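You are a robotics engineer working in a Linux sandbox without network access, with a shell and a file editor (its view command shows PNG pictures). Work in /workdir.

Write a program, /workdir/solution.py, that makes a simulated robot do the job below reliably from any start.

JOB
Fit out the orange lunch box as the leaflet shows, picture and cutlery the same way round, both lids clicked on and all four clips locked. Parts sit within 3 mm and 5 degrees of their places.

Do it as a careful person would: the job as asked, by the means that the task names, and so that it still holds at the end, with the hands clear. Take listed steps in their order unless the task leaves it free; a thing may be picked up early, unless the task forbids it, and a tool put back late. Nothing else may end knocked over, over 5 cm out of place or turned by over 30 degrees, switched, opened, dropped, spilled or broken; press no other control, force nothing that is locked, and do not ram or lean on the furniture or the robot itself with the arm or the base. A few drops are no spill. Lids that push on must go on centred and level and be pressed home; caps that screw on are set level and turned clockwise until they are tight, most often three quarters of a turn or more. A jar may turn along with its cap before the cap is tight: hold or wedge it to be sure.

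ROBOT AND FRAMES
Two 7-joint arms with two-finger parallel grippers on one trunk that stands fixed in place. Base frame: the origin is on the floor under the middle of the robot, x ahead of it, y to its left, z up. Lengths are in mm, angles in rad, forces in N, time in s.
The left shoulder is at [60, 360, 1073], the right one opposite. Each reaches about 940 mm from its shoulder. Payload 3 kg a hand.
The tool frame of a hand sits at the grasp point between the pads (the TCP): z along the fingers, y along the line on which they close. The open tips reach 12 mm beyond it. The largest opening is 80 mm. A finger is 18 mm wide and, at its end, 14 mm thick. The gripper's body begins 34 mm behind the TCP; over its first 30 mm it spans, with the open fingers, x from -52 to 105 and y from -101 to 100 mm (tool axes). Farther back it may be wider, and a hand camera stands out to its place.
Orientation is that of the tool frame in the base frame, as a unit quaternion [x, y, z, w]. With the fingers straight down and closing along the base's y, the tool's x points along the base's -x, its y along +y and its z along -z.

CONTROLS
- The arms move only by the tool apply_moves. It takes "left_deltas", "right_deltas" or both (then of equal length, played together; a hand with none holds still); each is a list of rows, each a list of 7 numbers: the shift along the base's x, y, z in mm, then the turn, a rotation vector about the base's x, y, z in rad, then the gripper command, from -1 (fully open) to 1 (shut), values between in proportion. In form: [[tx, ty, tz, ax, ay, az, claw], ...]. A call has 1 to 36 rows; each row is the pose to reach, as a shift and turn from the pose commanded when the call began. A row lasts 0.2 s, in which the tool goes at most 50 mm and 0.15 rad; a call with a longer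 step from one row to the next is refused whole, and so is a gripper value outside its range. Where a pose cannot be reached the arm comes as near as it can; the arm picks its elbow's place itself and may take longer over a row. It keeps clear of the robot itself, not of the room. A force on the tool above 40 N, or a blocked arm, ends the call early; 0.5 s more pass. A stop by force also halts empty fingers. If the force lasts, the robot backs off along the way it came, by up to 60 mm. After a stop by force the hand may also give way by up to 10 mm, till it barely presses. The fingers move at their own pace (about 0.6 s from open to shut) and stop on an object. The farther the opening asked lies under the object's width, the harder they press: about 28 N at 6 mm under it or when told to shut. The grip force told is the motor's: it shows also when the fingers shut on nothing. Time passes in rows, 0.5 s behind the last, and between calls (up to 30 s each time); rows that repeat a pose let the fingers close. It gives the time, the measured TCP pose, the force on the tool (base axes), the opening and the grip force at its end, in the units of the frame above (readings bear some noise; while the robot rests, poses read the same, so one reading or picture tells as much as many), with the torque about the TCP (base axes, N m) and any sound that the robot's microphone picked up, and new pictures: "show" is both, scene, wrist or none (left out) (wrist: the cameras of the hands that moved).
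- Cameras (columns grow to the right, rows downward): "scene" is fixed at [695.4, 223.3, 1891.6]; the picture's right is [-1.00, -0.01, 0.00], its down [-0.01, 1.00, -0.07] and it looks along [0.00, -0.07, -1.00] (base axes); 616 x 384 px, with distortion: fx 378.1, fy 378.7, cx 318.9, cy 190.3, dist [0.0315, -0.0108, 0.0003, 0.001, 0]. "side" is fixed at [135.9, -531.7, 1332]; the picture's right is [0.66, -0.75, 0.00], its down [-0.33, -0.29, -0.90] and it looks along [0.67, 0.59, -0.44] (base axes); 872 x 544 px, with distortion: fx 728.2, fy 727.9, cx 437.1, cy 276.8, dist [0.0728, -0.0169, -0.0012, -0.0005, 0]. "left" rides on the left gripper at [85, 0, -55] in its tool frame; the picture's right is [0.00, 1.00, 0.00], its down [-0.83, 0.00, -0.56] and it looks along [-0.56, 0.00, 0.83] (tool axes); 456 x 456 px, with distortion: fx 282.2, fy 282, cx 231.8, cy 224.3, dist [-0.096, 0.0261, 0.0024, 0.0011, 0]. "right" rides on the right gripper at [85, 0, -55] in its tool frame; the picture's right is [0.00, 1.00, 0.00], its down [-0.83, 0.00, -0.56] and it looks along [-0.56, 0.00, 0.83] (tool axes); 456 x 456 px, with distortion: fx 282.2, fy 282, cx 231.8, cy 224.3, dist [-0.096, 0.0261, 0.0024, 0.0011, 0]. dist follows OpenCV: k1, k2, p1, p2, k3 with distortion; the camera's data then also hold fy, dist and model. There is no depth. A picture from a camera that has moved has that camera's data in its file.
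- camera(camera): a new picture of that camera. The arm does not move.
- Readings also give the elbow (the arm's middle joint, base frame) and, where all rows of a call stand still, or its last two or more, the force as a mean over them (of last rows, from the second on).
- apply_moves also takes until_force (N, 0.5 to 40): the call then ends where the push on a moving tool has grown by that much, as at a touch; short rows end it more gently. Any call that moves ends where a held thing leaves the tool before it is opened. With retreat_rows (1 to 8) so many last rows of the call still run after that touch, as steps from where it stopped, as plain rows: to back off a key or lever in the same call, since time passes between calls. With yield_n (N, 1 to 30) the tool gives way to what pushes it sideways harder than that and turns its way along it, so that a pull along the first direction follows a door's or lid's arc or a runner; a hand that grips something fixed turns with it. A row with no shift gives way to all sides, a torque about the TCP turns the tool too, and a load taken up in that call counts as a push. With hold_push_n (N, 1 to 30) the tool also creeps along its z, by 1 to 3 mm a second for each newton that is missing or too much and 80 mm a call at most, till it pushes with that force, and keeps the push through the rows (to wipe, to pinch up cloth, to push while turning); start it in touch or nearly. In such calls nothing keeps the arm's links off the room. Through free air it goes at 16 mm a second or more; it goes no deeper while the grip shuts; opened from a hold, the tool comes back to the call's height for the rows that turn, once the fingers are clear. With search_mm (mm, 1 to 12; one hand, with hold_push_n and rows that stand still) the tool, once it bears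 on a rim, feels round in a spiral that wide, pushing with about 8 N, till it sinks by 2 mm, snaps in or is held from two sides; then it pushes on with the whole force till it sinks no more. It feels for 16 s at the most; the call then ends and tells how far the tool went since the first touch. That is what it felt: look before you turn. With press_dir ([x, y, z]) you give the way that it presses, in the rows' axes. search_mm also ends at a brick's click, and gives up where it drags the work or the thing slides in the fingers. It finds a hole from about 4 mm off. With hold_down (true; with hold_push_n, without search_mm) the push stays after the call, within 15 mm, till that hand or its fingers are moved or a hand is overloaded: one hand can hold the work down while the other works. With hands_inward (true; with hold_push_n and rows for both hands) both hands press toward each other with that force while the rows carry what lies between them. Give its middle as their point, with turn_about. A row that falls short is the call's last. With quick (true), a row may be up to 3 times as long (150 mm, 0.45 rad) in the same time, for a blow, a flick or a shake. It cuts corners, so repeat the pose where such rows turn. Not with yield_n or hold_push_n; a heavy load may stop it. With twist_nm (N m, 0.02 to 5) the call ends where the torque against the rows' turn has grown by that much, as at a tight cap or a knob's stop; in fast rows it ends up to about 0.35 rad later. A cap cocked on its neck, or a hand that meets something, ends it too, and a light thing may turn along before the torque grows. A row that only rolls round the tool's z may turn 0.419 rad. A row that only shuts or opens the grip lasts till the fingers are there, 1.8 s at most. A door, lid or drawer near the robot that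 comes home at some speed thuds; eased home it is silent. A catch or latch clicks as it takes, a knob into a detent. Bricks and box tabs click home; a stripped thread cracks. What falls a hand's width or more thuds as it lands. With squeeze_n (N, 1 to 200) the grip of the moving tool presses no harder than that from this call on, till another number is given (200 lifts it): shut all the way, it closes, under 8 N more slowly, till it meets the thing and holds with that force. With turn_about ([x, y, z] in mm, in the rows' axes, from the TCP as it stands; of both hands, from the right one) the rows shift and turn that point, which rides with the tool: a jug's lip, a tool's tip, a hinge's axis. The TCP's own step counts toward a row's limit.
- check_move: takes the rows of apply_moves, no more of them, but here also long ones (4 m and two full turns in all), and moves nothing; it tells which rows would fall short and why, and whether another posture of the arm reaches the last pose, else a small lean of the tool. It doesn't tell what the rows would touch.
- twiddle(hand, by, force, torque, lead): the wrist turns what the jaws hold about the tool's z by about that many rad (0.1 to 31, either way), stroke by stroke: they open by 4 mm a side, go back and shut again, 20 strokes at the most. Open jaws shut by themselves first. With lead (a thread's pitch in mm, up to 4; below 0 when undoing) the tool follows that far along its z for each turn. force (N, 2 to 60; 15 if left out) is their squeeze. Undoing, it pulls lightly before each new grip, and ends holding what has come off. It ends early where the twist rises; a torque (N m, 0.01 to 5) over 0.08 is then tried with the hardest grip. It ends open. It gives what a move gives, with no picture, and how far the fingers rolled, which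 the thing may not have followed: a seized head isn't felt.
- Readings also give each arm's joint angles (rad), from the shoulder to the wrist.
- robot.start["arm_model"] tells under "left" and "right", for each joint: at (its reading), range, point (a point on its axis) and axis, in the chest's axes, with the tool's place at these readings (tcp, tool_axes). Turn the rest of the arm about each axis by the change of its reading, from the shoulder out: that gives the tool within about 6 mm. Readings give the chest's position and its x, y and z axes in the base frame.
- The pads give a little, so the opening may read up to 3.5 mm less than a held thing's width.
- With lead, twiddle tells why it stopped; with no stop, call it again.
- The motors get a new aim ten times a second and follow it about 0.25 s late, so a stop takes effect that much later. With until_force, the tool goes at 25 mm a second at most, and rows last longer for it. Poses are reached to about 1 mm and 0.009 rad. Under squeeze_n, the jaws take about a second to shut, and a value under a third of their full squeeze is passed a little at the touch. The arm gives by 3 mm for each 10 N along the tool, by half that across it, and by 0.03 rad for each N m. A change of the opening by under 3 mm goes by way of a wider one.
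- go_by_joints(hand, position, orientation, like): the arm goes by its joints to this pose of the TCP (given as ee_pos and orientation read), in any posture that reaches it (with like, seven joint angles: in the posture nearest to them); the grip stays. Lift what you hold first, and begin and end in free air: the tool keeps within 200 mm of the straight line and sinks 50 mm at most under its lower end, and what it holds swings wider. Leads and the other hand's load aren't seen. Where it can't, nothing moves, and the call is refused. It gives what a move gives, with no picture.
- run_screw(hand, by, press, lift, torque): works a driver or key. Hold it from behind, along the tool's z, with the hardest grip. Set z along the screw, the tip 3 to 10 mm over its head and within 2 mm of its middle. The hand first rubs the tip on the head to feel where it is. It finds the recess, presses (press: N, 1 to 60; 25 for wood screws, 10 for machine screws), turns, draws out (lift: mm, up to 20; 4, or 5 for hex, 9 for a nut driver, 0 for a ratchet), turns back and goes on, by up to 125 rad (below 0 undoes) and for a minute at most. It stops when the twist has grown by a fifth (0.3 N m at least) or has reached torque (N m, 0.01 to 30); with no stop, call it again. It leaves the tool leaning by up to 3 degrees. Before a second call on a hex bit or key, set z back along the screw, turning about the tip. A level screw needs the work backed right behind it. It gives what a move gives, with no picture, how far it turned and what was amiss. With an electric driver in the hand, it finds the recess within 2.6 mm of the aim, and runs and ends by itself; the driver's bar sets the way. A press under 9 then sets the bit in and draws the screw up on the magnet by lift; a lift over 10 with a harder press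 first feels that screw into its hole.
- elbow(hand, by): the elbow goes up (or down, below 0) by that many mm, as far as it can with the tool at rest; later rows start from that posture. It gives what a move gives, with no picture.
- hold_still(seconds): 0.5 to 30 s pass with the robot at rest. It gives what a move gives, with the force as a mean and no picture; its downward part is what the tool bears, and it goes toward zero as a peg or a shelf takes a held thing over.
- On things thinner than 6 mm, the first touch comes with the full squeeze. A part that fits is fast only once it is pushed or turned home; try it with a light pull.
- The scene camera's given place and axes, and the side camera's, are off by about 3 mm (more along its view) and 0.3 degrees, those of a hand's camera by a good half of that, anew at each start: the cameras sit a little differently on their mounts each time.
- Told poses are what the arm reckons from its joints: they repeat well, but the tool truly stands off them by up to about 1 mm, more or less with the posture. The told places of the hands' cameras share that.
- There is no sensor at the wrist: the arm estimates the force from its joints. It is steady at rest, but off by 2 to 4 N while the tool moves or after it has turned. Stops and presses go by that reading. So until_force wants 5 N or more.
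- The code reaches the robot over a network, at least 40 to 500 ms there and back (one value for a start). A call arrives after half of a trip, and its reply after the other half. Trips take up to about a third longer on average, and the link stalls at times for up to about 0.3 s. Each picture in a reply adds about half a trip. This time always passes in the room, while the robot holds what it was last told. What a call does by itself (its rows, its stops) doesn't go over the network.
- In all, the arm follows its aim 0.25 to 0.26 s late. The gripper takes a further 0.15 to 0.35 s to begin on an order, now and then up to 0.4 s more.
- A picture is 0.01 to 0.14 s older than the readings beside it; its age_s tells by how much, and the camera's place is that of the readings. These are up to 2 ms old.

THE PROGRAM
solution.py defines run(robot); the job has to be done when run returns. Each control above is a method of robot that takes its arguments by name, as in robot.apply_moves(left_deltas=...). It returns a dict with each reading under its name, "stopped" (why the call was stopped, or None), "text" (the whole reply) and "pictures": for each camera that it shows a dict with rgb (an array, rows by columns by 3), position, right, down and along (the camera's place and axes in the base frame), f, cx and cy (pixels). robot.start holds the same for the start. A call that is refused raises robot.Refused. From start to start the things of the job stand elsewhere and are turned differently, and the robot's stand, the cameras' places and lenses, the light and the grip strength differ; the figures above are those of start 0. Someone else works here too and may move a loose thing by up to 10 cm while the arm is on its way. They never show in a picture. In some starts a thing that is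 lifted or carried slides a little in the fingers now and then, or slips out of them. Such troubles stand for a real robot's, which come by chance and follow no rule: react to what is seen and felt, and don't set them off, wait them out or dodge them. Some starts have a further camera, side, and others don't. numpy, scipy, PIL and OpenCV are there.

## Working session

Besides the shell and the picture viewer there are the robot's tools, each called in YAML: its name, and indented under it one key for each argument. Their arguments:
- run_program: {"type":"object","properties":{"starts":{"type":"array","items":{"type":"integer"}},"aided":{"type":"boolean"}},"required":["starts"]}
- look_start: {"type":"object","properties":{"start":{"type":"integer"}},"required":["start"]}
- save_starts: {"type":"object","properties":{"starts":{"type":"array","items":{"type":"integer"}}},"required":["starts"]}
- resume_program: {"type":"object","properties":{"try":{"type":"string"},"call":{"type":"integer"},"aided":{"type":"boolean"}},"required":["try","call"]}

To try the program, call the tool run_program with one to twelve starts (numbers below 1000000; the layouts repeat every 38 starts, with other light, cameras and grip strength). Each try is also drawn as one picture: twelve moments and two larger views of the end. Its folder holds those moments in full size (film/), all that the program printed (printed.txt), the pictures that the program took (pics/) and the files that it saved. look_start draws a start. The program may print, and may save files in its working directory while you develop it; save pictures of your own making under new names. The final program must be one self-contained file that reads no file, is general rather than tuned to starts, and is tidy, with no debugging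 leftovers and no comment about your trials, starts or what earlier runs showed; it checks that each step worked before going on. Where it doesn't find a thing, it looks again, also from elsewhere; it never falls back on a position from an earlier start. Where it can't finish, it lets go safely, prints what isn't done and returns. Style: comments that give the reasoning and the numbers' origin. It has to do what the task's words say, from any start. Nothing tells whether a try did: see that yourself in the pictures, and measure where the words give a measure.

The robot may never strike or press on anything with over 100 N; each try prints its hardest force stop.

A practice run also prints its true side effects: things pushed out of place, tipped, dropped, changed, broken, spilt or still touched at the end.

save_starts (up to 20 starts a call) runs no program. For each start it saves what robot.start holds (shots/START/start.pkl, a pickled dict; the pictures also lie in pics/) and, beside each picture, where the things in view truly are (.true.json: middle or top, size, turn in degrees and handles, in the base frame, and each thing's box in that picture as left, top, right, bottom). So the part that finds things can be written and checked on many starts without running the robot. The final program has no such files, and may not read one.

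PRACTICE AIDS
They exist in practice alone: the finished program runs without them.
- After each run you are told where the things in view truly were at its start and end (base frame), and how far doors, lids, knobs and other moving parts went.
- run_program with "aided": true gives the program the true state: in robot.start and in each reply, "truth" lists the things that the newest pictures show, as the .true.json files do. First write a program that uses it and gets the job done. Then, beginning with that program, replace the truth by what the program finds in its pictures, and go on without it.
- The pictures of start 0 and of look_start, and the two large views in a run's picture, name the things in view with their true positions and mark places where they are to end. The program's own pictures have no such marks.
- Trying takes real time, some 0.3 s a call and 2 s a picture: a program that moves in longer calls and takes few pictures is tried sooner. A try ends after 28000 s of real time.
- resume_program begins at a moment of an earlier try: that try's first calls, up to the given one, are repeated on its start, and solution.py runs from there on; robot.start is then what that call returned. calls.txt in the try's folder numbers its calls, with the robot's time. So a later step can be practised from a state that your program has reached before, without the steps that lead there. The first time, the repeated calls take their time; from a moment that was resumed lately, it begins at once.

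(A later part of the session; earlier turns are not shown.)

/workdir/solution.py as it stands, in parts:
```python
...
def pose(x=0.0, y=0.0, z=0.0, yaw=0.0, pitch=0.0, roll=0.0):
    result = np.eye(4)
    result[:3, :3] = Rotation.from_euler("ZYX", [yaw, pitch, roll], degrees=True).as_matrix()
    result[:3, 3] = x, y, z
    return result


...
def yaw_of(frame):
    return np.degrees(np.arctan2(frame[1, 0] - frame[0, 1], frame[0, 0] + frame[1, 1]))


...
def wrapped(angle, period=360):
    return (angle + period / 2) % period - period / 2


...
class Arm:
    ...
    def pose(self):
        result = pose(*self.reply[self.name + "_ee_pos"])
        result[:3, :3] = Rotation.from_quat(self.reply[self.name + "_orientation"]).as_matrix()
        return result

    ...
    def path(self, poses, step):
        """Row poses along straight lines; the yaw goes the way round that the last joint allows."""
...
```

run_program:
  starts: [214,215,216,217,218,219,220,221,222,223,224,225]

```text
start 214: the program ran to its end; ended at 366 s after 206 calls; force stops 0; side effects: none; picture: runs/068_start214/film.png
truly, at the start (base frame, mm): lunch box divider middle [630.0, 25.0, 791.0], turned -90.0 degrees; pickle tub middle [671.0, -50.0, 785.0], turned -90.0 degrees; small spoon middle [597.0, -100.0, 784.0], turned -90.0 degrees; small fork middle [555.0, -100.0, 783.0], turned -90.0 degrees; pickle tub lid middle [587.0, -239.0, 766.0], turned -91.0 degrees; balloon lunch box lid middle [625.0, 435.0, 799.0], turned -90.0 degrees; purple lunch box left end clip middle [645.0, -430.0, 932.0], turned to -0.0 degrees (shut 0.0, open 110.0); orange lunch box right end clip middle [625.0, 321.0, 805.0], turned to 110.0 degrees (shut 0.0, open 110.0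); orange lunch box middle [635.0, 185.0, 794.0], turned -90.0 degrees; lunch box work board middle [615.0, 185.0, 779.0], turned -90.0 degrees; purple lunch box near side clip middle [585.0, -533.0, 932.0], turned to -0.0 degrees (shut 0.0, open 110.0); orange lunch box near side clip middle [550.0, 435.0, 805.0], turned to 110.0 degrees (shut 0.0, open 110.0); purple lunch box lid middle [650.0, -530.0, 941.0], turned -87.0 degrees; purple lunch box middle [650.0, -530.0, 915.0], turned -87.0 degrees; lunch box leaflet middle [829.0, 199.0, 893.0], turned -90.0 degrees; orange lunch box far side clip middle [700.0, 435.0, 805.0], turned to 110.0 degrees (shut 0.0, open 110.0)
truly, at the end (base frame, mm): lunch box divider middle [635.0, 169.0, 794.0], turned -89.0 degrees; pickle tub middle [635.0, 131.0, 788.0], turned -89.0 degrees; small spoon middle [653.0, 222.0, 792.0], turned -89.0 degrees; small fork middle [614.0, 222.0, 791.0], turned -88.0 degrees; pickle tub lid middle [635.0, 131.0, 807.0], turned -89.0 degrees; balloon lunch box lid middle [635.0, 186.0, 820.0], turned -89.0 degrees; purple lunch box near side clip middle [585.0, -533.0, 932.0], turned to -0.0 degrees (shut 0.0, open 110.0); purple lunch box left end clip middle [645.0, -430.0, 932.0], turned to -0.0 degrees (shut 0.0, open 110.0); purple lunch box lid middle [650.0, -530.0, 941.0], turned -87.0 degrees; purple lunch box middle [650.0, -530.0, 915.0], turned -87.0 degrees; purple lunch box right end clip middle [655.0, -631.0, 932.0], turned to -0.0 degrees (shut 0.0, open 110.0); orange lunch box left end clip middle [632.0, 291.0, 812.0], turned to 0.2 degrees (shut 0.0, open 110.0); orange lunch box near side clip middle [569.0, 185.0, 811.0], turned to 0.4 degrees (shut 0.0, open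 110.0); lunch box work board middle [615.0, 185.0, 779.0], turned -90.0 degrees; orange lunch box middle [634.0, 187.0, 794.0], turned -89.0 degrees
truly, parts that move: purple lunch box left end clip turns from 0 (shut) to 110 (open) degrees: -0 at the start, -0 to -0 on the way, -0 at the end; orange lunch box right end clip turns from 0 (shut) to 110 (open) degrees: 110 at the start, 0.2 to 110 on the way, 0.3 at the end; purple lunch box near side clip turns from 0 (shut) to 110 (open) degrees: -0 at the start, -0 to -0 on the way, -0 at the end; orange lunch box near side clip turns from 0 (shut) to 110 (open) degrees: 110 at the start, 0.4 to 110 on the way, 0.4 at the end; orange lunch box far side clip turns from 0 (shut) to 110 (open) degrees: 110 at the start, 0.1 to 110 on the way, 0.3 at the end; right bench cupboard door turns from 0 (shut) to 108 (open) degrees: 0 at the start, 0 to 0 on the way, 0 at the end; pink lunch box right end clip turns from 0 (shut) to 110 (open) degrees: -0 at the start, -0 to -0 on the way, -0 at the end; orange lunch box left end clip turns from 0 (shut) to 110 (open) degrees: 110 at the start, 0.2 to 110 on the way, 0.2 at the end
The lunch box is fitted out and locked.

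start 215: the program ran to its end; ended at 385 s after 224 calls; force stops 0; side effects: none; picture: runs/068_start215/film.png
truly, at the start (base frame, mm): lunch box divider middle [680.0, -25.0, 791.0], turned -90.0 degrees; pickle tub middle [804.0, -234.0, 776.0], turned 23.0 degrees; small spoon middle [647.0, -150.0, 784.0], turned -90.0 degrees; small fork middle [605.0, -150.0, 783.0], turned -90.0 degrees; pickle tub lid middle [717.0, -142.0, 775.0], turned 86.0 degrees; balloon lunch box lid middle [675.0, 385.0, 799.0], turned -90.0 degrees; purple lunch box left end clip middle [695.0, -480.0, 932.0], turned to -0.0 degrees (shut 0.0, open 110.0); orange lunch box right end clip middle [675.0, 272.0, 805.0], turned to 110.0 degrees (shut 0.0, open 110.0); purple lunch box near side clip middle [636.0, -583.0, 932.0], turned to -0.0 degrees (shut 0.0, open 110.0); orange lunch box middle [685.0, 135.0, 794.0], turned -90.0 degrees; orange lunch box near side clip middle [600.0, 385.0, 805.0], turned to 110.0 degrees (shut 0.0, open 110.0); lunch box work board middle [665.0, 135.0, 779.0], turned -90.0 degrees; purple lunch box lid middle [700.0, -580.0, 941.0], turned -87.0 degrees; purple lunch box middle [700.0, -580.0, 915.0], turned -87.0 degrees; purple lunch box far side clip middle [764.0, -577.0, 932.0], turned to -0.0 degrees (shut 0.0, open 110.0); orange lunch box far side clip middle [750.0, 385.0, 805.0], turned to 110.0 degrees (shut 0.0, open 110.0)
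truly, at the end (base frame, mm): lunch box divider middle [686.0, 119.0, 794.0], turned -90.0 degrees; pickle tub middle [685.0, 82.0, 788.0], turned -89.0 degrees; small spoon middle [707.0, 171.0, 792.0], turned -91.0 degrees; small fork middle [667.0, 173.0, 791.0], turned -90.0 degrees; pickle tub lid middle [685.0, 82.0, 807.0], turned 91.0 degrees; balloon lunch box lid middle [687.0, 137.0, 820.0], turned -89.0 degrees; purple lunch box near side clip middle [636.0, -583.0, 932.0], turned to -0.0 degrees (shut 0.0, open 110.0); purple lunch box left end clip middle [695.0, -480.0, 932.0], turned to -0.0 degrees (shut 0.0, open 110.0); purple lunch box lid middle [700.0, -580.0, 941.0], turned -87.0 degrees; purple lunch box middle [700.0, -580.0, 915.0], turned -87.0 degrees; purple lunch box right end clip middle [705.0, -680.0, 932.0], turned to -0.0 degrees (shut 0.0, open 110.0); purple lunch box far side clip middle [764.0, -577.0, 932.0], turned to -0.0 degrees (shut 0.0, open 110.0); orange lunch box left end clip middle [686.0, 241.0, 812.0], turned to 0.2 degrees (shut 0.0, open 110.0); orange lunch box near side clip middle [621.0, 136.0, 811.0], turned to 0.5 degrees (shut 0.0, open 110.0)
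truly, parts that move: purple lunch box left end clip turns from 0 (shut) to 110 (open) degrees: -0 at the start, -0 to -0 on the way, -0 at the end; orange lunch box right end clip turns from 0 (shut) to 110 (open) degrees: 110 at the start, 0.2 to 110 on the way, 0.3 at the end; purple lunch box near side clip turns from 0 (shut) to 110 (open) degrees: -0 at the start, -0 to -0 on the way, -0 at the end; orange lunch box near side clip turns from 0 (shut) to 110 (open) degrees: 110 at the start, 0.5 to 110 on the way, 0.5 at the end; purple lunch box far side clip turns from 0 (shut) to 110 (open) degrees: -0 at the start, -0 to -0 on the way, -0 at the end; orange lunch box far side clip turns from 0 (shut) to 110 (open) degrees: 110 at the start, 0.1 to 110 on the way, 0.3 at the end; pink lunch box right end clip turns from 0 (shut) to 110 (open) degrees: -0 at the start, -0 to -0 on the way, -0 at the end; purple lunch box right end clip turns from 0 (shut) to 110 (open) degrees: -0 at the start, -0 to -0 on the way, -0 at the end
The lunch box is fitted out and locked.

start 216: the program ran to its end; ended at 411 s after 231 calls; force stops 0; side effects: none; picture: runs/068_start216/film.png
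truly, at the start (base frame, mm): lunch box divider middle [730.0, 25.0, 791.0], turned -90.0 degrees; pickle tub middle [743.0, -274.0, 776.0], turned -51.0 degrees; small spoon middle [697.0, -100.0, 784.0], turned -90.0 degrees; small fork middle [655.0, -100.0, 783.0], turned -90.0 degrees; pickle tub lid middle [811.0, -65.0, 775.0], turned -95.0 degrees; balloon lunch box lid middle [725.0, 435.0, 799.0], turned -90.0 degrees; orange lunch box right end clip middle [725.0, 322.0, 805.0], turned to 110.0 degrees (shut 0.0, open 110.0); orange lunch box middle [735.0, 185.0, 794.0], turned -90.0 degrees; purple lunch box left end clip middle [745.0, -430.0, 932.0], turned to -0.0 degrees (shut 0.0, open 110.0); orange lunch box near side clip middle [650.0, 435.0, 805.0], turned to 110.0 degrees (shut 0.0, open 110.0); lunch box work board middle [715.0, 185.0, 779.0], turned -90.0 degrees; purple lunch box near side clip middle [686.0, -533.0, 932.0], turned to -0.0 degrees (shut 0.0, open 110.0); orange lunch box far side clip middle [800.0, 435.0, 805.0], turned to 110.0 degrees (shut 0.0, open 110.0); purple lunch box lid middle [750.0, -530.0, 941.0], turned -87.0 degrees; lunch box leaflet middle [929.0, 199.0, 893.0], turned -90.0 degrees; purple lunch box middle [750.0, -530.0, 915.0], turned -87.0 degrees
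truly, at the end (base frame, mm): lunch box divider middle [736.0, 169.0, 794.0], turned -90.0 degrees; pickle tub middle [735.0, 134.0, 788.0], turned 91.0 degrees; small spoon middle [755.0, 222.0, 792.0], turned -90.0 degrees; small fork middle [715.0, 223.0, 791.0], turned -90.0 degrees; pickle tub lid middle [735.0, 134.0, 807.0], turned -90.0 degrees; balloon lunch box lid middle [736.0, 187.0, 820.0], turned -90.0 degrees; purple lunch box near side clip middle [686.0, -533.0, 932.0], turned to -0.0 degrees (shut 0.0, open 110.0); purple lunch box left end clip middle [745.0, -430.0, 932.0], turned to -0.0 degrees (shut 0.0, open 110.0); purple lunch box lid middle [750.0, -530.0, 941.0], turned -87.0 degrees; purple lunch box middle [750.0, -530.0, 915.0], turned -87.0 degrees; orange lunch box left end clip middle [736.0, 291.0, 812.0], turned to 0.2 degrees (shut 0.0, open 110.0); orange lunch box near side clip middle [670.0, 187.0, 811.0], turned to 0.3 degrees (shut 0.0, open 110.0); purple lunch box far side clip middle [814.0, -527.0, 932.0], turned to -0.0 degrees (shut 0.0, open 110.0)
truly, parts that move: orange lunch box right end clip turns from 0 (shut) to 110 (open) degrees: 110 at the start, 0.2 to 110 on the way, 0.2 at the end; purple lunch box left end clip turns from 0 (shut) to 110 (open) degrees: -0 at the start, -0 to -0 on the way, -0 at the end; orange lunch box near side clip turns from 0 (shut) to 110 (open) degrees: 110 at the start, 0.3 to 110 on the way, 0.3 at the end; purple lunch box near side clip turns from 0 (shut) to 110 (open) degrees: -0 at the start, -0 to -0 on the way, -0 at the end; orange lunch box far side clip turns from 0 (shut) to 110 (open) degrees: 110 at the start, 0.2 to 110 on the way, 0.3 at the end; pink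 lunch box right end clip turns from 0 (shut) to 110 (open) degrees: -0 at the start, -0 to -0 on the way, -0 at the end; purple lunch box far side clip turns from 0 (shut) to 110 (open) degrees: -0 at the start, -0 to -0 on the way, -0 at the end; right bench cupboard door turns from 0 (shut) to 108 (open) degrees: 0 at the start, 0 to 0 on the way, 0 at the end
The lunch box is fitted out and locked.

start 217: the program ran to its end; ended at 382 s after 258 calls; force stops 0; side effects: none; picture: runs/068_start217/film.png
truly, at the start (base frame, mm): lunch box divider middle [680.0, -25.0, 791.0], turned -90.0 degrees; pickle tub middle [814.0, -125.0, 776.0], turned 13.0 degrees; small spoon middle [647.0, -150.0, 784.0], turned -90.0 degrees; small fork middle [605.0, -150.0, 783.0], turned -90.0 degrees; pickle tub lid middle [616.0, -266.0, 771.0], turned -75.0 degrees; balloon lunch box lid middle [675.0, 385.0, 799.0], turned -90.0 degrees; orange lunch box right end clip middle [675.0, 271.0, 805.0], turned to 110.0 degrees (shut 0.0, open 110.0); orange lunch box middle [685.0, 135.0, 794.0], turned -90.0 degrees; lunch box work board middle [665.0, 135.0, 779.0], turned -90.0 degrees; orange lunch box near side clip middle [600.0, 385.0, 805.0], turned to 110.0 degrees (shut 0.0, open 110.0); lunch box leaflet middle [879.0, 149.0, 893.0], turned -90.0 degrees; orange lunch box far side clip middle [750.0, 385.0, 805.0], turned to 110.0 degrees (shut 0.0, open 110.0); purple lunch box left end clip middle [695.0, -480.0, 932.0], turned to -0.0 degrees (shut 0.0, open 110.0); orange lunch box left end clip middle [675.0, 498.0, 805.0], turned to 110.0 degrees (shut 0.0, open 110.0); purple lunch box near side clip middle [635.0, -584.0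, 932.0], turned to -0.0 degrees (shut 0.0, open 110.0); purple lunch box lid middle [700.0, -580.0, 941.0], turned -87.0 degrees
truly, at the end (base frame, mm): lunch box divider middle [685.0, 118.0, 794.0], turned -90.0 degrees; pickle tub middle [684.0, 82.0, 788.0], turned 91.0 degrees; small spoon middle [705.0, 172.0, 792.0], turned -90.0 degrees; small fork middle [665.0, 172.0, 791.0], turned -90.0 degrees; pickle tub lid middle [684.0, 83.0, 807.0], turned -89.0 degrees; balloon lunch box lid middle [685.0, 136.0, 820.0], turned -90.0 degrees; purple lunch box near side clip middle [635.0, -584.0, 932.0], turned to -0.0 degrees (shut 0.0, open 110.0); purple lunch box left end clip middle [695.0, -480.0, 932.0], turned to -0.0 degrees (shut 0.0, open 110.0); purple lunch box lid middle [700.0, -580.0, 941.0], turned -87.0 degrees; purple lunch box middle [700.0, -580.0, 915.0], turned -87.0 degrees; orange lunch box left end clip middle [686.0, 241.0, 812.0], turned to 0.2 degrees (shut 0.0, open 110.0); orange lunch box near side clip middle [619.0, 137.0, 811.0], turned to 0.4 degrees (shut 0.0, open 110.0)
truly, parts that move: orange lunch box right end clip turns from 0 (shut) to 110 (open) degrees: 110 at the start, 0.2 to 110 on the way, 0.2 at the end; orange lunch box near side clip turns from 0 (shut) to 110 (open) degrees: 110 at the start, 0.4 to 110 on the way, 0.4 at the end; orange lunch box far side clip turns from 0 (shut) to 110 (open) degrees: 110 at the start, 0.1 to 110 on the way, 0.3 at the end; purple lunch box left end clip turns from 0 (shut) to 110 (open) degrees: -0 at the start, -0 to -0 on the way, -0 at the end; orange lunch box left end clip turns from 0 (shut) to 110 (open) degrees: 110 at the start, 0.2 to 110 on the way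, 0.2 at the end; purple lunch box near side clip turns from 0 (shut) to 110 (open) degrees: -0 at the start, -0 to -0 on the way, -0 at the end; right bench cupboard door turns from 0 (shut) to 108 (open) degrees: 0 at the start, 0 to 0 on the way, 0 at the end
The lunch box is fitted out and locked.

start 218: the program ran to its end; ended at 520 s after 319 calls; force stops 0; side effects: none; picture: runs/068_start218/film.png
truly, at the start (base frame, mm): lunch box divider middle [680.0, -75.0, 791.0], turned -90.0 degrees; pickle tub middle [721.0, -150.0, 785.0], turned -90.0 degrees; small spoon middle [647.0, -200.0, 784.0], turned -90.0 degrees; small fork middle [605.0, -200.0, 783.0], turned -90.0 degrees; pickle tub lid middle [818.0, -243.0, 766.0], turned 3.0 degrees; balloon lunch box lid middle [675.0, 335.0, 799.0], turned -90.0 degrees; orange lunch box middle [685.0, 85.0, 794.0], turned -90.0 degrees; orange lunch box right end clip middle [675.0, 222.0, 805.0], turned to 110.0 degrees (shut 0.0, open 110.0); lunch box work board middle [665.0, 85.0, 779.0], turned -90.0 degrees; purple lunch box left end clip middle [695.0, -530.0, 932.0], turned to -0.0 degrees (shut 0.0, open 110.0); orange lunch box near side clip middle [600.0, 335.0, 805.0], turned to 110.0 degrees (shut 0.0, open 110.0); lunch box leaflet middle [879.0, 99.0, 893.0], turned -90.0 degrees; purple lunch box near side clip middle [636.0, -633.0, 932.0], turned to -0.0 degrees (shut 0.0, open 110.0); orange lunch box far side clip middle [750.0, 335.0, 805.0], turned to 110.0 degrees (shut 0.0, open 110.0); purple lunch box lid middle [700.0, -630.0, 941.0], turned -87.0 degrees; purple lunch box middle [700.0, -630.0, 915.0], turned -87.0 degrees
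truly, at the end (base frame, mm): lunch box divider middle [687.0, 69.0, 794.0], turned -89.0 degrees; pickle tub middle [685.0, 32.0, 788.0], turned -89.0 degrees; small spoon middle [705.0, 122.0, 792.0], turned -90.0 degrees; small fork middle [665.0, 123.0, 791.0], turned -89.0 degrees; pickle tub lid middle [685.0, 32.0, 806.0], turned 91.0 degrees; balloon lunch box lid middle [686.0, 86.0, 820.0], turned -89.0 degrees; purple lunch box near side clip middle [636.0, -633.0, 932.0], turned to -0.0 degrees (shut 0.0, open 110.0); purple lunch box left end clip middle [695.0, -530.0, 932.0], turned to -0.0 degrees (shut 0.0, open 110.0); purple lunch box lid middle [700.0, -630.0, 941.0], turned -87.0 degrees; purple lunch box middle [700.0, -630.0, 915.0], turned -87.0 degrees; purple lunch box right end clip middle [705.0, -730.0, 932.0], turned to -0.0 degrees (shut 0.0, open 110.0); orange lunch box left end clip middle [684.0, 191.0, 812.0], turned to 0.2 degrees (shut 0.0, open 110.0)
truly, parts that move: orange lunch box right end clip turns from 0 (shut) to 110 (open) degrees: 110 at the start, 0.2 to 110 on the way, 0.3 at the end; purple lunch box left end clip turns from 0 (shut) to 110 (open) degrees: -0 at the start, -0 to -0 on the way, -0 at the end; orange lunch box near side clip turns from 0 (shut) to 110 (open) degrees: 110 at the start, 0.4 to 110 on the way, 0.4 at the end; purple lunch box near side clip turns from 0 (shut) to 110 (open) degrees: -0 at the start, -0 to -0 on the way, -0 at the end; orange lunch box far side clip turns from 0 (shut) to 110 (open) degrees: 110 at the start, 0.2 to 110 on the way, 0.3 at the end; right bench cupboard door turns from 0 (shut) to 108 (open) degrees: 0 at the start, 0 to 0 on the way, 0 at the end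; orange lunch box left end clip turns from 0 (shut) to 110 (open) degrees: 110 at the start, 0.2 to 110 on the way, 0.2 at the end; pink lunch box near side clip turns from 0 (shut) to 110 (open) degrees: -0 at the start, -0 to -0 on the way, -0 at the end
Trouble: the fingers met something over the tub lid
The lunch box is fitted out and locked.

start 219: the program ran to its end; ended at 291 s after 194 calls; force stops 0; side effects: none; picture: runs/068_start219/film.png
truly, at the start (base frame, mm): lunch box divider middle [630.0, -25.0, 791.0], turned -90.0 degrees; pickle tub middle [671.0, -100.0, 785.0], turned -90.0 degrees; small spoon middle [597.0, -150.0, 784.0], turned -90.0 degrees; small fork middle [555.0, -150.0, 783.0], turned -90.0 degrees; pickle tub lid middle [768.0, -236.0, 766.0], turned 165.0 degrees; balloon lunch box lid middle [625.0, 385.0, 799.0], turned -90.0 degrees; orange lunch box right end clip middle [625.0, 271.0, 805.0], turned to 110.0 degrees (shut 0.0, open 110.0); purple lunch box left end clip middle [645.0, -480.0, 932.0], turned to -0.0 degrees (shut 0.0, open 110.0); orange lunch box middle [635.0, 135.0, 794.0], turned -90.0 degrees; lunch box work board middle [615.0, 135.0, 779.0], turned -90.0 degrees; orange lunch box near side clip middle [550.0, 385.0, 805.0], turned to 110.0 degrees (shut 0.0, open 110.0); lunch box leaflet middle [829.0, 149.0, 893.0], turned -90.0 degrees; orange lunch box far side clip middle [700.0, 385.0, 805.0], turned to 110.0 degrees (shut 0.0, open 110.0); purple lunch box near side clip middle [585.0, -583.0, 932.0], turned to -0.0 degrees (shut 0.0, open 110.0); purple lunch box lid middle [650.0, -580.0, 941.0], turned -87.0 degrees; purple lunch box middle [650.0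, -580.0, 915.0], turned -87.0 degrees
truly, at the end (base frame, mm): lunch box divider middle [635.0, 117.0, 794.0], turned -91.0 degrees; pickle tub middle [634.0, 81.0, 788.0], turned -90.0 degrees; small spoon middle [655.0, 171.0, 792.0], turned -91.0 degrees; small fork middle [615.0, 172.0, 791.0], turned -91.0 degrees; pickle tub lid middle [634.0, 81.0, 807.0], turned -91.0 degrees; balloon lunch box lid middle [635.0, 134.0, 820.0], turned -91.0 degrees; purple lunch box near side clip middle [585.0, -583.0, 932.0], turned to -0.0 degrees (shut 0.0, open 110.0); purple lunch box left end clip middle [645.0, -480.0, 932.0], turned to -0.0 degrees (shut 0.0, open 110.0); purple lunch box lid middle [650.0, -580.0, 941.0], turned -87.0 degrees; purple lunch box middle [650.0, -580.0, 915.0], turned -87.0 degrees; purple lunch box far side clip middle [714.0, -577.0, 932.0], turned to -0.0 degrees (shut 0.0, open 110.0); orange lunch box left end clip middle [637.0, 239.0, 812.0], turned to 0.2 degrees (shut 0.0, open 110.0); orange lunch box near side clip middle [570.0, 135.0, 811.0], turned to 0.5 degrees (shut 0.0, open 110.0); lunch box work board middle [615.0, 135.0, 779.0], turned -90.0 degrees
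truly, parts that move: orange lunch box right end clip turns from 0 (shut) to 110 (open) degrees: 110 at the start, 0.2 to 110 on the way, 0.3 at the end; purple lunch box left end clip turns from 0 (shut) to 110 (open) degrees: -0 at the start, -0 to -0 on the way, -0 at the end; orange lunch box near side clip turns from 0 (shut) to 110 (open) degrees: 110 at the start, 0.5 to 110 on the way, 0.5 at the end; orange lunch box far side clip turns from 0 (shut) to 110 (open) degrees: 110 at the start, 0.1 to 110 on the way, 0.3 at the end; purple lunch box near side clip turns from 0 (shut) to 110 (open) degrees: -0 at the start, -0 to -0 on the way, -0 at the end; purple lunch box far side clip turns from 0 (shut) to 110 (open) degrees: -0 at the start, -0 to -0 on the way, -0 at the end; orange lunch box left end clip turns from 0 (shut) to 110 (open) degrees: 110 at the start, 0.2 to 110 on the way, 0.2 at the end; pink lunch box right end clip turns from 0 (shut) to 110 (open) degrees: -0 at the start, -0 to -0 on the way, -0 at the end
The lunch box is fitted out and locked.

start 220: the program ran to its end; ended at 333 s after 224 calls; force stops 0; side effects: none; picture: runs/068_start220/film.png
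truly, at the start (base frame, mm): lunch box divider middle [680.0, -75.0, 791.0], turned -90.0 degrees; pickle tub middle [716.0, -353.0, 776.0], turned 73.0 degrees; small spoon middle [647.0, -200.0, 784.0], turned -90.0 degrees; small fork middle [605.0, -200.0, 783.0], turned -90.0 degrees; pickle tub lid middle [721.0, -240.0, 775.0], turned -90.0 degrees; balloon lunch box lid middle [675.0, 335.0, 799.0], turned -90.0 degrees; orange lunch box right end clip middle [675.0, 222.0, 805.0], turned to 110.0 degrees (shut 0.0, open 110.0); orange lunch box near side clip middle [600.0, 335.0, 805.0], turned to 110.0 degrees (shut 0.0, open 110.0); orange lunch box middle [685.0, 85.0, 794.0], turned -90.0 degrees; orange lunch box far side clip middle [750.0, 335.0, 805.0], turned to 110.0 degrees (shut 0.0, open 110.0); lunch box work board middle [665.0, 85.0, 779.0], turned -90.0 degrees; lunch box leaflet middle [879.0, 99.0, 893.0], turned -90.0 degrees; purple lunch box left end clip middle [695.0, -530.0, 932.0], turned to -0.0 degrees (shut 0.0, open 110.0); orange lunch box left end clip middle [675.0, 448.0, 805.0], turned to 110.0 degrees (shut 0.0, open 110.0); purple lunch box near side clip middle [636.0, -633.0, 932.0], turned to -0.0 degrees (shut 0.0, open 110.0); purple lunch box lid middle [700.0, -630.0, 941.0], turned -87.0 degrees
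truly, at the end (base frame, mm): lunch box divider middle [685.0, 67.0, 794.0], turned -90.0 degrees; pickle tub middle [684.0, 30.0, 788.0], turned 91.0 degrees; small spoon middle [704.0, 122.0, 792.0], turned -89.0 degrees; small fork middle [664.0, 122.0, 791.0], turned -90.0 degrees; pickle tub lid middle [685.0, 31.0, 807.0], turned -89.0 degrees; balloon lunch box lid middle [685.0, 85.0, 820.0], turned -90.0 degrees; purple lunch box near side clip middle [636.0, -633.0, 932.0], turned to -0.0 degrees (shut 0.0, open 110.0); purple lunch box left end clip middle [695.0, -530.0, 932.0], turned to -0.0 degrees (shut 0.0, open 110.0); purple lunch box lid middle [700.0, -630.0, 941.0], turned -87.0 degrees; purple lunch box middle [700.0, -630.0, 915.0], turned -87.0 degrees; purple lunch box far side clip middle [764.0, -627.0, 932.0], turned to -0.0 degrees (shut 0.0, open 110.0); orange lunch box left end clip middle [684.0, 190.0, 812.0], turned to 0.2 degrees (shut 0.0, open 110.0)
truly, parts that move: orange lunch box right end clip turns from 0 (shut) to 110 (open) degrees: 110 at the start, 0.2 to 110 on the way, 0.3 at the end; orange lunch box near side clip turns from 0 (shut) to 110 (open) degrees: 110 at the start, 0.2 to 110 on the way, 0.4 at the end; orange lunch box far side clip turns from 0 (shut) to 110 (open) degrees: 110 at the start, 0.1 to 110 on the way, 0.3 at the end; purple lunch box left end clip turns from 0 (shut) to 110 (open) degrees: -0 at the start, -0 to -0 on the way, -0 at the end; orange lunch box left end clip turns from 0 (shut) to 110 (open) degrees: 110 at the start, 0.2 to 110 on the way, 0.2 at the end; purple lunch box near side clip turns from 0 (shut) to 110 (open) degrees: -0 at the start, -0 to -0 on the way, -0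 at the end; pink lunch box right end clip turns from 0 (shut) to 110 (open) degrees: -0 at the start, -0 to -0 on the way, -0 at the end; purple lunch box far side clip turns from 0 (shut) to 110 (open) degrees: -0 at the start, -0 to -0 on the way, -0 at the end
The lunch box is fitted out and locked.

start 221: the program ran to its end; ended at 369 s after 247 calls; force stops 0; side effects: none; picture: runs/068_start221/film.png
truly, at the start (base frame, mm): lunch box divider middle [680.0, 25.0, 791.0], turned -90.0 degrees; pickle tub middle [816.0, -100.0, 776.0], turned -25.0 degrees; small spoon middle [647.0, -100.0, 784.0], turned -90.0 degrees; small fork middle [605.0, -100.0, 783.0], turned -90.0 degrees; pickle tub lid middle [763.0, -256.0, 766.0], turned 166.0 degrees; balloon lunch box lid middle [675.0, 435.0, 799.0], turned -90.0 degrees; purple lunch box left end clip middle [695.0, -430.0, 932.0], turned to -0.0 degrees (shut 0.0, open 110.0); orange lunch box middle [685.0, 185.0, 794.0], turned -90.0 degrees; orange lunch box right end clip middle [675.0, 321.0, 805.0], turned to 110.0 degrees (shut 0.0, open 110.0); lunch box work board middle [665.0, 185.0, 779.0], turned -90.0 degrees; purple lunch box near side clip middle [635.0, -534.0, 932.0], turned to -0.0 degrees (shut 0.0, open 110.0); purple lunch box lid middle [700.0, -530.0, 941.0], turned -87.0 degrees; orange lunch box near side clip middle [600.0, 435.0, 805.0], turned to 110.0 degrees (shut 0.0, open 110.0); lunch box leaflet middle [879.0, 199.0, 893.0], turned -90.0 degrees; purple lunch box middle [700.0, -530.0, 915.0], turned -87.0 degrees; orange lunch box far side clip middle [750.0, 435.0, 805.0], turned to 110.0 degrees (shut 0.0, open 110.0)
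truly, at the end (base frame, mm): lunch box divider middle [684.0, 167.0, 794.0], turned -90.0 degrees; pickle tub middle [683.0, 132.0, 788.0], turned 91.0 degrees; small spoon middle [703.0, 222.0, 792.0], turned -90.0 degrees; small fork middle [663.0, 221.0, 791.0], turned -90.0 degrees; pickle tub lid middle [683.0, 131.0, 807.0], turned 91.0 degrees; balloon lunch box lid middle [683.0, 185.0, 820.0], turned -90.0 degrees; purple lunch box near side clip middle [635.0, -534.0, 932.0], turned to -0.0 degrees (shut 0.0, open 110.0); purple lunch box left end clip middle [695.0, -430.0, 932.0], turned to -0.0 degrees (shut 0.0, open 110.0); purple lunch box lid middle [700.0, -530.0, 941.0], turned -87.0 degrees; purple lunch box middle [700.0, -530.0, 915.0], turned -87.0 degrees; orange lunch box left end clip middle [683.0, 290.0, 812.0], turned to 0.2 degrees (shut 0.0, open 110.0); purple lunch box far side clip middle [764.0, -527.0, 932.0], turned to -0.0 degrees (shut 0.0, open 110.0); orange lunch box near side clip middle [617.0, 185.0, 811.0], turned to 0.4 degrees (shut 0.0, open 110.0); lunch box work board middle [665.0, 185.0, 779.0], turned -90.0 degrees
truly, parts that move: purple lunch box left end clip turns from 0 (shut) to 110 (open) degrees: -0 at the start, -0 to -0 on the way, -0 at the end; orange lunch box right end clip turns from 0 (shut) to 110 (open) degrees: 110 at the start, 0.2 to 110 on the way, 0.2 at the end; purple lunch box near side clip turns from 0 (shut) to 110 (open) degrees: -0 at the start, -0 to -0 on the way, -0 at the end; orange lunch box near side clip turns from 0 (shut) to 110 (open) degrees: 110 at the start, 0.2 to 110 on the way, 0.4 at the end; orange lunch box far side clip turns from 0 (shut) to 110 (open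) degrees: 110 at the start, 0.3 to 110 on the way, 0.3 at the end; pink lunch box right end clip turns from 0 (shut) to 110 (open) degrees: -0 at the start, -0 to -0 on the way, -0 at the end; purple lunch box far side clip turns from 0 (shut) to 110 (open) degrees: -0 at the start, -0 to -0 on the way, -0 at the end; orange lunch box left end clip turns from 0 (shut) to 110 (open) degrees: 110 at the start, 0.2 to 110 on the way, 0.2 at the end
The lunch box is fitted out and locked.

start 222: the program ran to its end; ended at 444 s after 261 calls; force stops 0; side effects: none; picture: runs/068_start222/film.png
truly, at the start (base frame, mm): lunch box divider middle [680.0, -25.0, 791.0], turned -90.0 degrees; pickle tub middle [721.0, -100.0, 785.0], turned -90.0 degrees; small spoon middle [647.0, -150.0, 784.0], turned -90.0 degrees; small fork middle [605.0, -150.0, 783.0], turned -90.0 degrees; pickle tub lid middle [803.0, -182.0, 769.0], turned -87.0 degrees; balloon lunch box lid middle [675.0, 385.0, 799.0], turned -90.0 degrees; purple lunch box left end clip middle [695.0, -480.0, 932.0], turned to -0.0 degrees (shut 0.0, open 110.0); purple lunch box near side clip middle [635.0, -584.0, 932.0], turned to -0.0 degrees (shut 0.0, open 110.0); purple lunch box lid middle [700.0, -580.0, 941.0], turned -87.0 degrees; purple lunch box middle [700.0, -580.0, 915.0], turned -87.0 degrees; orange lunch box right end clip middle [675.0, 271.0, 805.0], turned to 110.0 degrees (shut 0.0, open 110.0); purple lunch box far side clip middle [764.0, -577.0, 932.0], turned to -0.0 degrees (shut 0.0, open 110.0); orange lunch box near side clip middle [600.0, 385.0, 805.0], turned to 110.0 degrees (shut 0.0, open 110.0); orange lunch box middle [685.0,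 135.0, 794.0], turned -90.0 degrees; lunch box work board middle [665.0, 135.0, 779.0], turned -90.0 degrees; orange lunch box far side clip middle [750.0, 385.0, 805.0], turned to 110.0 degrees (shut 0.0, open 110.0)
truly, at the end (base frame, mm): lunch box divider middle [684.0, 118.0, 794.0], turned -91.0 degrees; pickle tub middle [684.0, 82.0, 788.0], turned -90.0 degrees; small spoon middle [705.0, 171.0, 792.0], turned -90.0 degrees; small fork middle [664.0, 171.0, 791.0], turned -91.0 degrees; pickle tub lid middle [684.0, 82.0, 807.0], turned -90.0 degrees; balloon lunch box lid middle [684.0, 135.0, 820.0], turned -91.0 degrees; purple lunch box near side clip middle [635.0, -584.0, 932.0], turned to -0.0 degrees (shut 0.0, open 110.0); purple lunch box left end clip middle [695.0, -480.0, 932.0], turned to -0.0 degrees (shut 0.0, open 110.0); purple lunch box lid middle [700.0, -580.0, 941.0], turned -87.0 degrees; purple lunch box middle [700.0, -580.0, 915.0], turned -87.0 degrees; purple lunch box far side clip middle [764.0, -577.0, 932.0], turned to -0.0 degrees (shut 0.0, open 110.0); orange lunch box left end clip middle [685.0, 240.0, 812.0], turned to 0.2 degrees (shut 0.0, open 110.0); orange lunch box near side clip middle [619.0, 136.0, 811.0], turned to 0.3 degrees (shut 0.0, open 110.0)
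truly, parts that move: purple lunch box left end clip turns from 0 (shut) to 110 (open) degrees: -0 at the start, -0 to -0 on the way, -0 at the end; purple lunch box near side clip turns from 0 (shut) to 110 (open) degrees: -0 at the start, -0 to -0 on the way, -0 at the end; orange lunch box right end clip turns from 0 (shut) to 110 (open) degrees: 110 at the start, 0.2 to 110 on the way, 0.2 at the end; purple lunch box far side clip turns from 0 (shut) to 110 (open) degrees: -0 at the start, -0 to -0 on the way, -0 at the end; orange lunch box near side clip turns from 0 (shut) to 110 (open) degrees: 110 at the start, 0.2 to 110 on the way, 0.3 at the end; orange lunch box far side clip turns from 0 (shut) to 110 (open) degrees: 110 at the start, 0.2 to 110 on the way, 0.3 at the end; pink lunch box right end clip turns from 0 (shut) to 110 (open) degrees: -0 at the start, -0 to -0 on the way, -0 at the end; orange lunch box left end clip turns from 0 (shut) to 110 (open) degrees: 110 at the start, 0.2 to 110 on the way, 0.2 at the end
The lunch box is fitted out and locked.

start 223: the program ran to its end; ended at 529 s after 311 calls; force stops 0; side effects: none; picture: runs/068_start223/film.png
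truly, at the start (base frame, mm): lunch box divider middle [780.0, 75.0, 791.0], turned -90.0 degrees; pickle tub middle [791.0, -176.0, 781.0], turned 45.0 degrees; small spoon middle [747.0, -50.0, 784.0], turned -90.0 degrees; small fork middle [705.0, -50.0, 783.0], turned -90.0 degrees; pickle tub lid middle [894.0, -98.0, 771.0], turned -157.0 degrees; balloon lunch box lid middle [775.0, 485.0, 799.0], turned -90.0 degrees; purple lunch box left end clip middle [795.0, -380.0, 932.0], turned to -0.0 degrees (shut 0.0, open 110.0); purple lunch box near side clip middle [735.0, -484.0, 932.0], turned to -0.0 degrees (shut 0.0, open 110.0); purple lunch box lid middle [800.0, -480.0, 941.0], turned -87.0 degrees; orange lunch box middle [785.0, 235.0, 794.0], turned -90.0 degrees; lunch box work board middle [765.0, 235.0, 779.0], turned -90.0 degrees; purple lunch box middle [800.0, -480.0, 915.0], turned -87.0 degrees; orange lunch box right end clip middle [775.0, 371.0, 805.0], turned to 110.0 degrees (shut 0.0, open 110.0); orange lunch box near side clip middle [700.0, 485.0, 805.0], turned to 110.0 degrees (shut 0.0, open 110.0)
truly, at the end (base frame, mm): lunch box divider middle [785.0, 218.0, 794.0], turned -89.0 degrees; pickle tub middle [784.0, 182.0, 788.0], turned 91.0 degrees; small spoon middle [804.0, 272.0, 792.0], turned -89.0 degrees; small fork middle [764.0, 274.0, 791.0], turned -89.0 degrees; pickle tub lid middle [784.0, 182.0, 807.0], turned 92.0 degrees; balloon lunch box lid middle [784.0, 236.0, 820.0], turned -89.0 degrees; purple lunch box near side clip middle [735.0, -484.0, 932.0], turned to -0.0 degrees (shut 0.0, open 110.0); purple lunch box lid middle [800.0, -480.0, 941.0], turned -87.0 degrees; purple lunch box left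 end clip middle [795.0, -380.0, 932.0], turned to -0.0 degrees (shut 0.0, open 110.0); purple lunch box middle [800.0, -480.0, 915.0], turned -87.0 degrees; orange lunch box near side clip middle [719.0, 235.0, 811.0], turned to 0.3 degrees (shut 0.0, open 110.0)
truly, parts that move: purple lunch box left end clip turns from 0 (shut) to 110 (open) degrees: -0 at the start, -0 to -0 on the way, -0 at the end; purple lunch box near side clip turns from 0 (shut) to 110 (open) degrees: -0 at the start, -0 to -0 on the way, -0 at the end; orange lunch box right end clip turns from 0 (shut) to 110 (open) degrees: 110 at the start, 0.2 to 110 on the way, 0.3 at the end; orange lunch box near side clip turns from 0 (shut) to 110 (open) degrees: 110 at the start, 0.3 to 110 on the way, 0.3 at the end; orange lunch box far side clip turns from 0 (shut) to 110 (open) degrees: 110 at the start, 0.2 to 110 on the way, 0.3 at the end; orange lunch box left end clip turns from 0 (shut) to 110 (open) degrees: 110 at the start, 0.2 to 110 on the way, 0.2 at the end; pink lunch box near side clip turns from 0 (shut) to 110 (open) degrees: -0 at the start, -0 to -0 on the way, -0 at the end; right bench cupboard door turns from 0 (shut) to 108 (open) degrees: 0 at the start, 0 to 0 on the way, 0 at the end
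The lunch box is fitted out and locked.

start 224: the program ran to its end; ended at 490 s after 303 calls; force stops 0; side effects: none; picture: runs/068_start224/film.png
truly, at the start (base frame, mm): lunch box divider middle [780.0, 25.0, 791.0], turned -90.0 degrees; pickle tub middle [821.0, -50.0, 785.0], turned -90.0 degrees; small spoon middle [747.0, -100.0, 784.0], turned -90.0 degrees; small fork middle [705.0, -100.0, 783.0], turned -90.0 degrees; pickle tub lid middle [867.0, -171.0, 775.0], turned -109.0 degrees; balloon lunch box lid middle [775.0, 435.0, 799.0], turned -90.0 degrees; orange lunch box middle [785.0, 185.0, 794.0], turned -90.0 degrees; lunch box work board middle [765.0, 185.0, 779.0], turned -90.0 degrees; orange lunch box right end clip middle [775.0, 321.0, 805.0], turned to 110.0 degrees (shut 0.0, open 110.0); orange lunch box near side clip middle [700.0, 435.0, 805.0], turned to 110.0 degrees (shut 0.0, open 110.0); purple lunch box left end clip middle [795.0, -430.0, 932.0], turned to -0.0 degrees (shut 0.0, open 110.0); purple lunch box near side clip middle [735.0, -534.0, 932.0], turned to -0.0 degrees (shut 0.0, open 110.0)
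truly, at the end (base frame, mm): lunch box divider middle [785.0, 166.0, 794.0], turned -91.0 degrees; pickle tub middle [784.0, 131.0, 788.0], turned 89.0 degrees; small spoon middle [805.0, 220.0, 792.0], turned -91.0 degrees; small fork middle [766.0, 220.0, 791.0], turned -92.0 degrees; pickle tub lid middle [784.0, 131.0, 807.0], turned -91.0 degrees; balloon lunch box lid middle [785.0, 184.0, 820.0], turned -91.0 degrees; purple lunch box near side clip middle [735.0, -534.0, 932.0], turned to -0.0 degrees (shut 0.0, open 110.0); purple lunch box left end clip middle [795.0, -430.0, 932.0], turned to -0.0 degrees (shut 0.0, open 110.0); purple lunch box lid middle [800.0, -530.0, 941.0], turned -87.0 degrees; purple lunch box middle [800.0, -530.0, 915.0], turned -87.0 degrees
truly, parts that move: orange lunch box right end clip turns from 0 (shut) to 110 (open) degrees: 110 at the start, 0.2 to 110 on the way, 0.2 at the end; orange lunch box near side clip turns from 0 (shut) to 110 (open) degrees: 110 at the start, 0.2 to 110 on the way, 0.4 at the end; purple lunch box left end clip turns from 0 (shut) to 110 (open) degrees: -0 at the start, -0 to -0 on the way, -0 at the end; purple lunch box near side clip turns from 0 (shut) to 110 (open) degrees: -0 at the start, -0 to -0 on the way, -0 at the end; orange lunch box far side clip turns from 0 (shut) to 110 (open) degrees: 110 at the start, 0.2 to 110 on the way, 0.3 at the end; orange lunch box left end clip turns from 0 (shut) to 110 (open) degrees: 110 at the start, 0.2 to 110 on the way, 0.2 at the end; pink lunch box near side clip turns from 0 (shut) to 110 (open) degrees: -0 at the start, -0 to -0 on the way, -0 at the end; right bench cupboard door turns from 0 (shut) to 108 (open) degrees: 0 at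 the start, 0 to 0 on the way, 0 at the end
Trouble: the right arm did not get there: stopped in row 3 (right hand): the held thing left the tool; the commanded pose is now the measured one
The lunch box is fitted out and locked.

start 225: the program ran to its end; ended at 413 s after 270 calls; force stops 0; side effects: none; picture: runs/068_start225/film.png
truly, at the start (base frame, mm): lunch box divider middle [780.0, 75.0, 791.0], turned -90.0 degrees; pickle tub middle [889.0, -10.0, 782.0], turned 76.0 degrees; small spoon middle [747.0, -50.0, 784.0], turned -90.0 degrees; small fork middle [705.0, -50.0, 783.0], turned -90.0 degrees; pickle tub lid middle [855.0, -124.0, 775.0], turned 48.0 degrees; balloon lunch box lid middle [775.0, 485.0, 799.0], turned -90.0 degrees; purple lunch box left end clip middle [795.0, -380.0, 932.0], turned to -0.0 degrees (shut 0.0, open 110.0); purple lunch box near side clip middle [735.0, -484.0, 932.0], turned to -0.0 degrees (shut 0.0, open 110.0); purple lunch box lid middle [800.0, -480.0, 941.0], turned -87.0 degrees; purple lunch box middle [800.0, -480.0, 915.0], turned -87.0 degrees; purple lunch box far side clip middle [864.0, -477.0, 932.0], turned to -0.0 degrees (shut 0.0, open 110.0); orange lunch box right end clip middle [775.0, 371.0, 805.0], turned to 110.0 degrees (shut 0.0, open 110.0); orange lunch box middle [785.0, 235.0, 794.0], turned -90.0 degrees; lunch box work board middle [765.0, 235.0, 779.0], turned -90.0 degrees; orange lunch box near side clip middle [700.0, 485.0, 805.0], turned to 110.0 degrees (shut 0.0, open 110.0)
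truly, at the end (base frame, mm): lunch box divider middle [786.0, 217.0, 794.0], turned -90.0 degrees; pickle tub middle [786.0, 182.0, 788.0], turned 90.0 degrees; small spoon middle [805.0, 271.0, 792.0], turned -90.0 degrees; small fork middle [765.0, 272.0, 791.0], turned -90.0 degrees; pickle tub lid middle [786.0, 182.0, 806.0], turned 91.0 degrees; balloon lunch box lid middle [785.0, 235.0, 820.0], turned -90.0 degrees; purple lunch box near side clip middle [735.0, -484.0, 932.0], turned to -0.0 degrees (shut 0.0, open 110.0); purple lunch box lid middle [800.0, -480.0, 941.0], turned -87.0 degrees; purple lunch box left end clip middle [795.0, -380.0, 932.0], turned to -0.0 degrees (shut 0.0, open 110.0); purple lunch box middle [800.0, -480.0, 915.0], turned -87.0 degrees; orange lunch box near side clip middle [719.0, 235.0, 811.0], turned to 0.4 degrees (shut 0.0, open 110.0)
truly, parts that move: purple lunch box left end clip turns from 0 (shut) to 110 (open) degrees: -0 at the start, -0 to -0 on the way, -0 at the end; purple lunch box near side clip turns from 0 (shut) to 110 (open) degrees: -0 at the start, -0 to -0 on the way, -0 at the end; purple lunch box far side clip turns from 0 (shut) to 110 (open) degrees: -0 at the start, -0 to -0 on the way, -0 at the end; orange lunch box right end clip turns from 0 (shut) to 110 (open) degrees: 110 at the start, 0.2 to 110 on the way, 0.2 at the end; orange lunch box near side clip turns from 0 (shut) to 110 (open) degrees: 110 at the start, 0.2 to 110 on the way, 0.4 at the end; orange lunch box far side clip turns from 0 (shut) to 110 (open) degrees: 110 at the start, 0.2 to 110 on the way, 0.3 at the end; orange lunch box left end clip turns from 0 (shut) to 110 (open) degrees: 110 at the start, 0.2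 to 110 on the way, 0.2 at the end; pink lunch box near side clip turns from 0 (shut) to 110 (open) degrees: -0 at the start, -0 to -0 on the way, -0 at the end
The lunch box is fitted out and locked.
```

```bash
cd /workdir && python3 - <<'E'
import numpy as np, solution as S, glob, os, cv2
# true end poses (x, y, turn) as reported: divider, tub, spoon, fork, tub lid, box lid
D={214:[(635,169,-89),(635,131,-89),(653,222,-89),(614,222,-88),(635,131,-89),(635,186,-89)],
215:[(686,119,-90),(685,82,-89),(707,171,-91),(667,173,-90),(685,82,91),(687,137,-89)],
216:[(736,169,-90),(735,134,91),(755,222,-90),(715,223,-90),(735,134,-90),(736,187,-90)],
217:[(685,118,-90),(684,82,91),(705,172,-90),(665,172,-90),(684,83,-89),(685,136,-90)],
218:[(687,69,-89),(685,32,-89),(705,122,-90),(665,123,-89),(685,32,91),(686,86,-89)],
219:[(635,117,-91),(634,81,-90),(655,171,-91),(615,172,-91),(634,81,-91),(635,134,-91)],
220:[(685,67,-90),(684,30,91),(704,122,-89),(664,122,-90),(685,31,-89),(685,85,-90)],
221:[(684,167,-90),(683,132,91),(703,222,-90),(663,221,-90),(683,131,91),(683,185,-90)],
222:[(684,118,-91),(684,82,-90),(705,171,-90),(664,171,-91),(684,82,-90),(684,135,-91)],
223:[(785,218,-89),(784,182,91),(804,272,-89),(764,274,-89),(784,182,92),(784,236,-89)],
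224:[(785,166,-91),(784,131,89),(805,220,-91),(766,220,-92),(784,131,-91),(785,184,-91)],
225:[(786,217,-90),(786,182,90),(805,271,-90),(765,272,-90),(786,182,91),(785,235,-90)]}
P=[S.DIVIDER,S.TUB,S.SPOON,S.FORK,S.TUB_LID]
for s,v in D.items():
    B=S.pose(*v[5][:2],0,v[5][2]+90); out=[]
    for p,(x,y,t) in zip(P,v):
        g=B@p.goal; out.append('%s %.1f/%.0f'%(p.name,np.hypot(x-g[0,3],y-g[1,3]),abs(S.wrapped(t+90-S.yaw_of(g),180 if p.symmetric else 360))))
    print(s,' | '.join(out))
T=[]
for s,a,b in (('218',7,17),('224',1,31)):
    for f in [f for f in sorted(glob.glob(f'runs/068_start{s}/pics/*.png')) if not os.path.basename(f).startswith('000')][a:b]:
        im=cv2.resize(cv2.imread(f),(190,190),interpolation=cv2.INTER_AREA); cv2.putText(im,s+' '+os.path.basename(f)[:-4],(2,14),0,0.5,(0,255,255),1); T.append(im)
while len(T)%10: T.append(T[0]*0)
cv2.imwrite('/tmp/sheet.png',np.vstack([np.hstack(T[i:i+10]) for i in range(0,len(T),10)]))
E
md5sum solution.py runs/068_start225/solution.py
```

```text
214 divider 1.0/0 | tub 1.4/0 | spoon 1.4/0 | fork 0.5/1 | tub lid 1.4/0
215 divider 1.3/1 | tub 3.1/0 | spoon 2.4/2 | fork 0.7/1 | tub lid 3.1/0
216 divider 0.0/0 | tub 1.4/1 | spoon 1.4/0 | fork 1.0/0 | tub lid 1.4/0
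217 divider 0.0/0 | tub 1.0/1 | spoon 0.0/0 | fork 0.0/0 | tub lid 1.4/1
218 divider 1.2/0 | tub 1.9/0 | spoon 0.5/1 | fork 1.4/0 | tub lid 1.9/0
219 divider 1.0/0 | tub 1.0/1 | spoon 1.5/0 | fork 1.8/0 | tub lid 1.0/0
220 divider 0.0/0 | tub 1.4/1 | spoon 1.4/1 | fork 1.4/0 | tub lid 0.0/1
221 divider 1.0/0 | tub 1.0/1 | spoon 1.0/0 | fork 0.0/0 | tub lid 0.0/1
222 divider 1.0/0 | tub 1.4/1 | spoon 0.5/1 | fork 0.7/0 | tub lid 1.4/1
223 divider 0.7/0 | tub 0.9/0 | spoon 0.7/0 | fork 2.4/0 | tub lid 0.9/1
224 divider 0.3/0 | tub 1.0/0 | spoon 0.7/0 | fork 0.5/1 | tub lid 1.0/0
225 divider 1.0/0 | tub 1.4/0 | spoon 0.0/0 | fork 1.0/0 | tub lid 1.4/1
6b3bc542f8711376216ee3b5cb99e8ef  solution.py
6b3bc542f8711376216ee3b5cb99e8ef  runs/068_start225/solution.py
```

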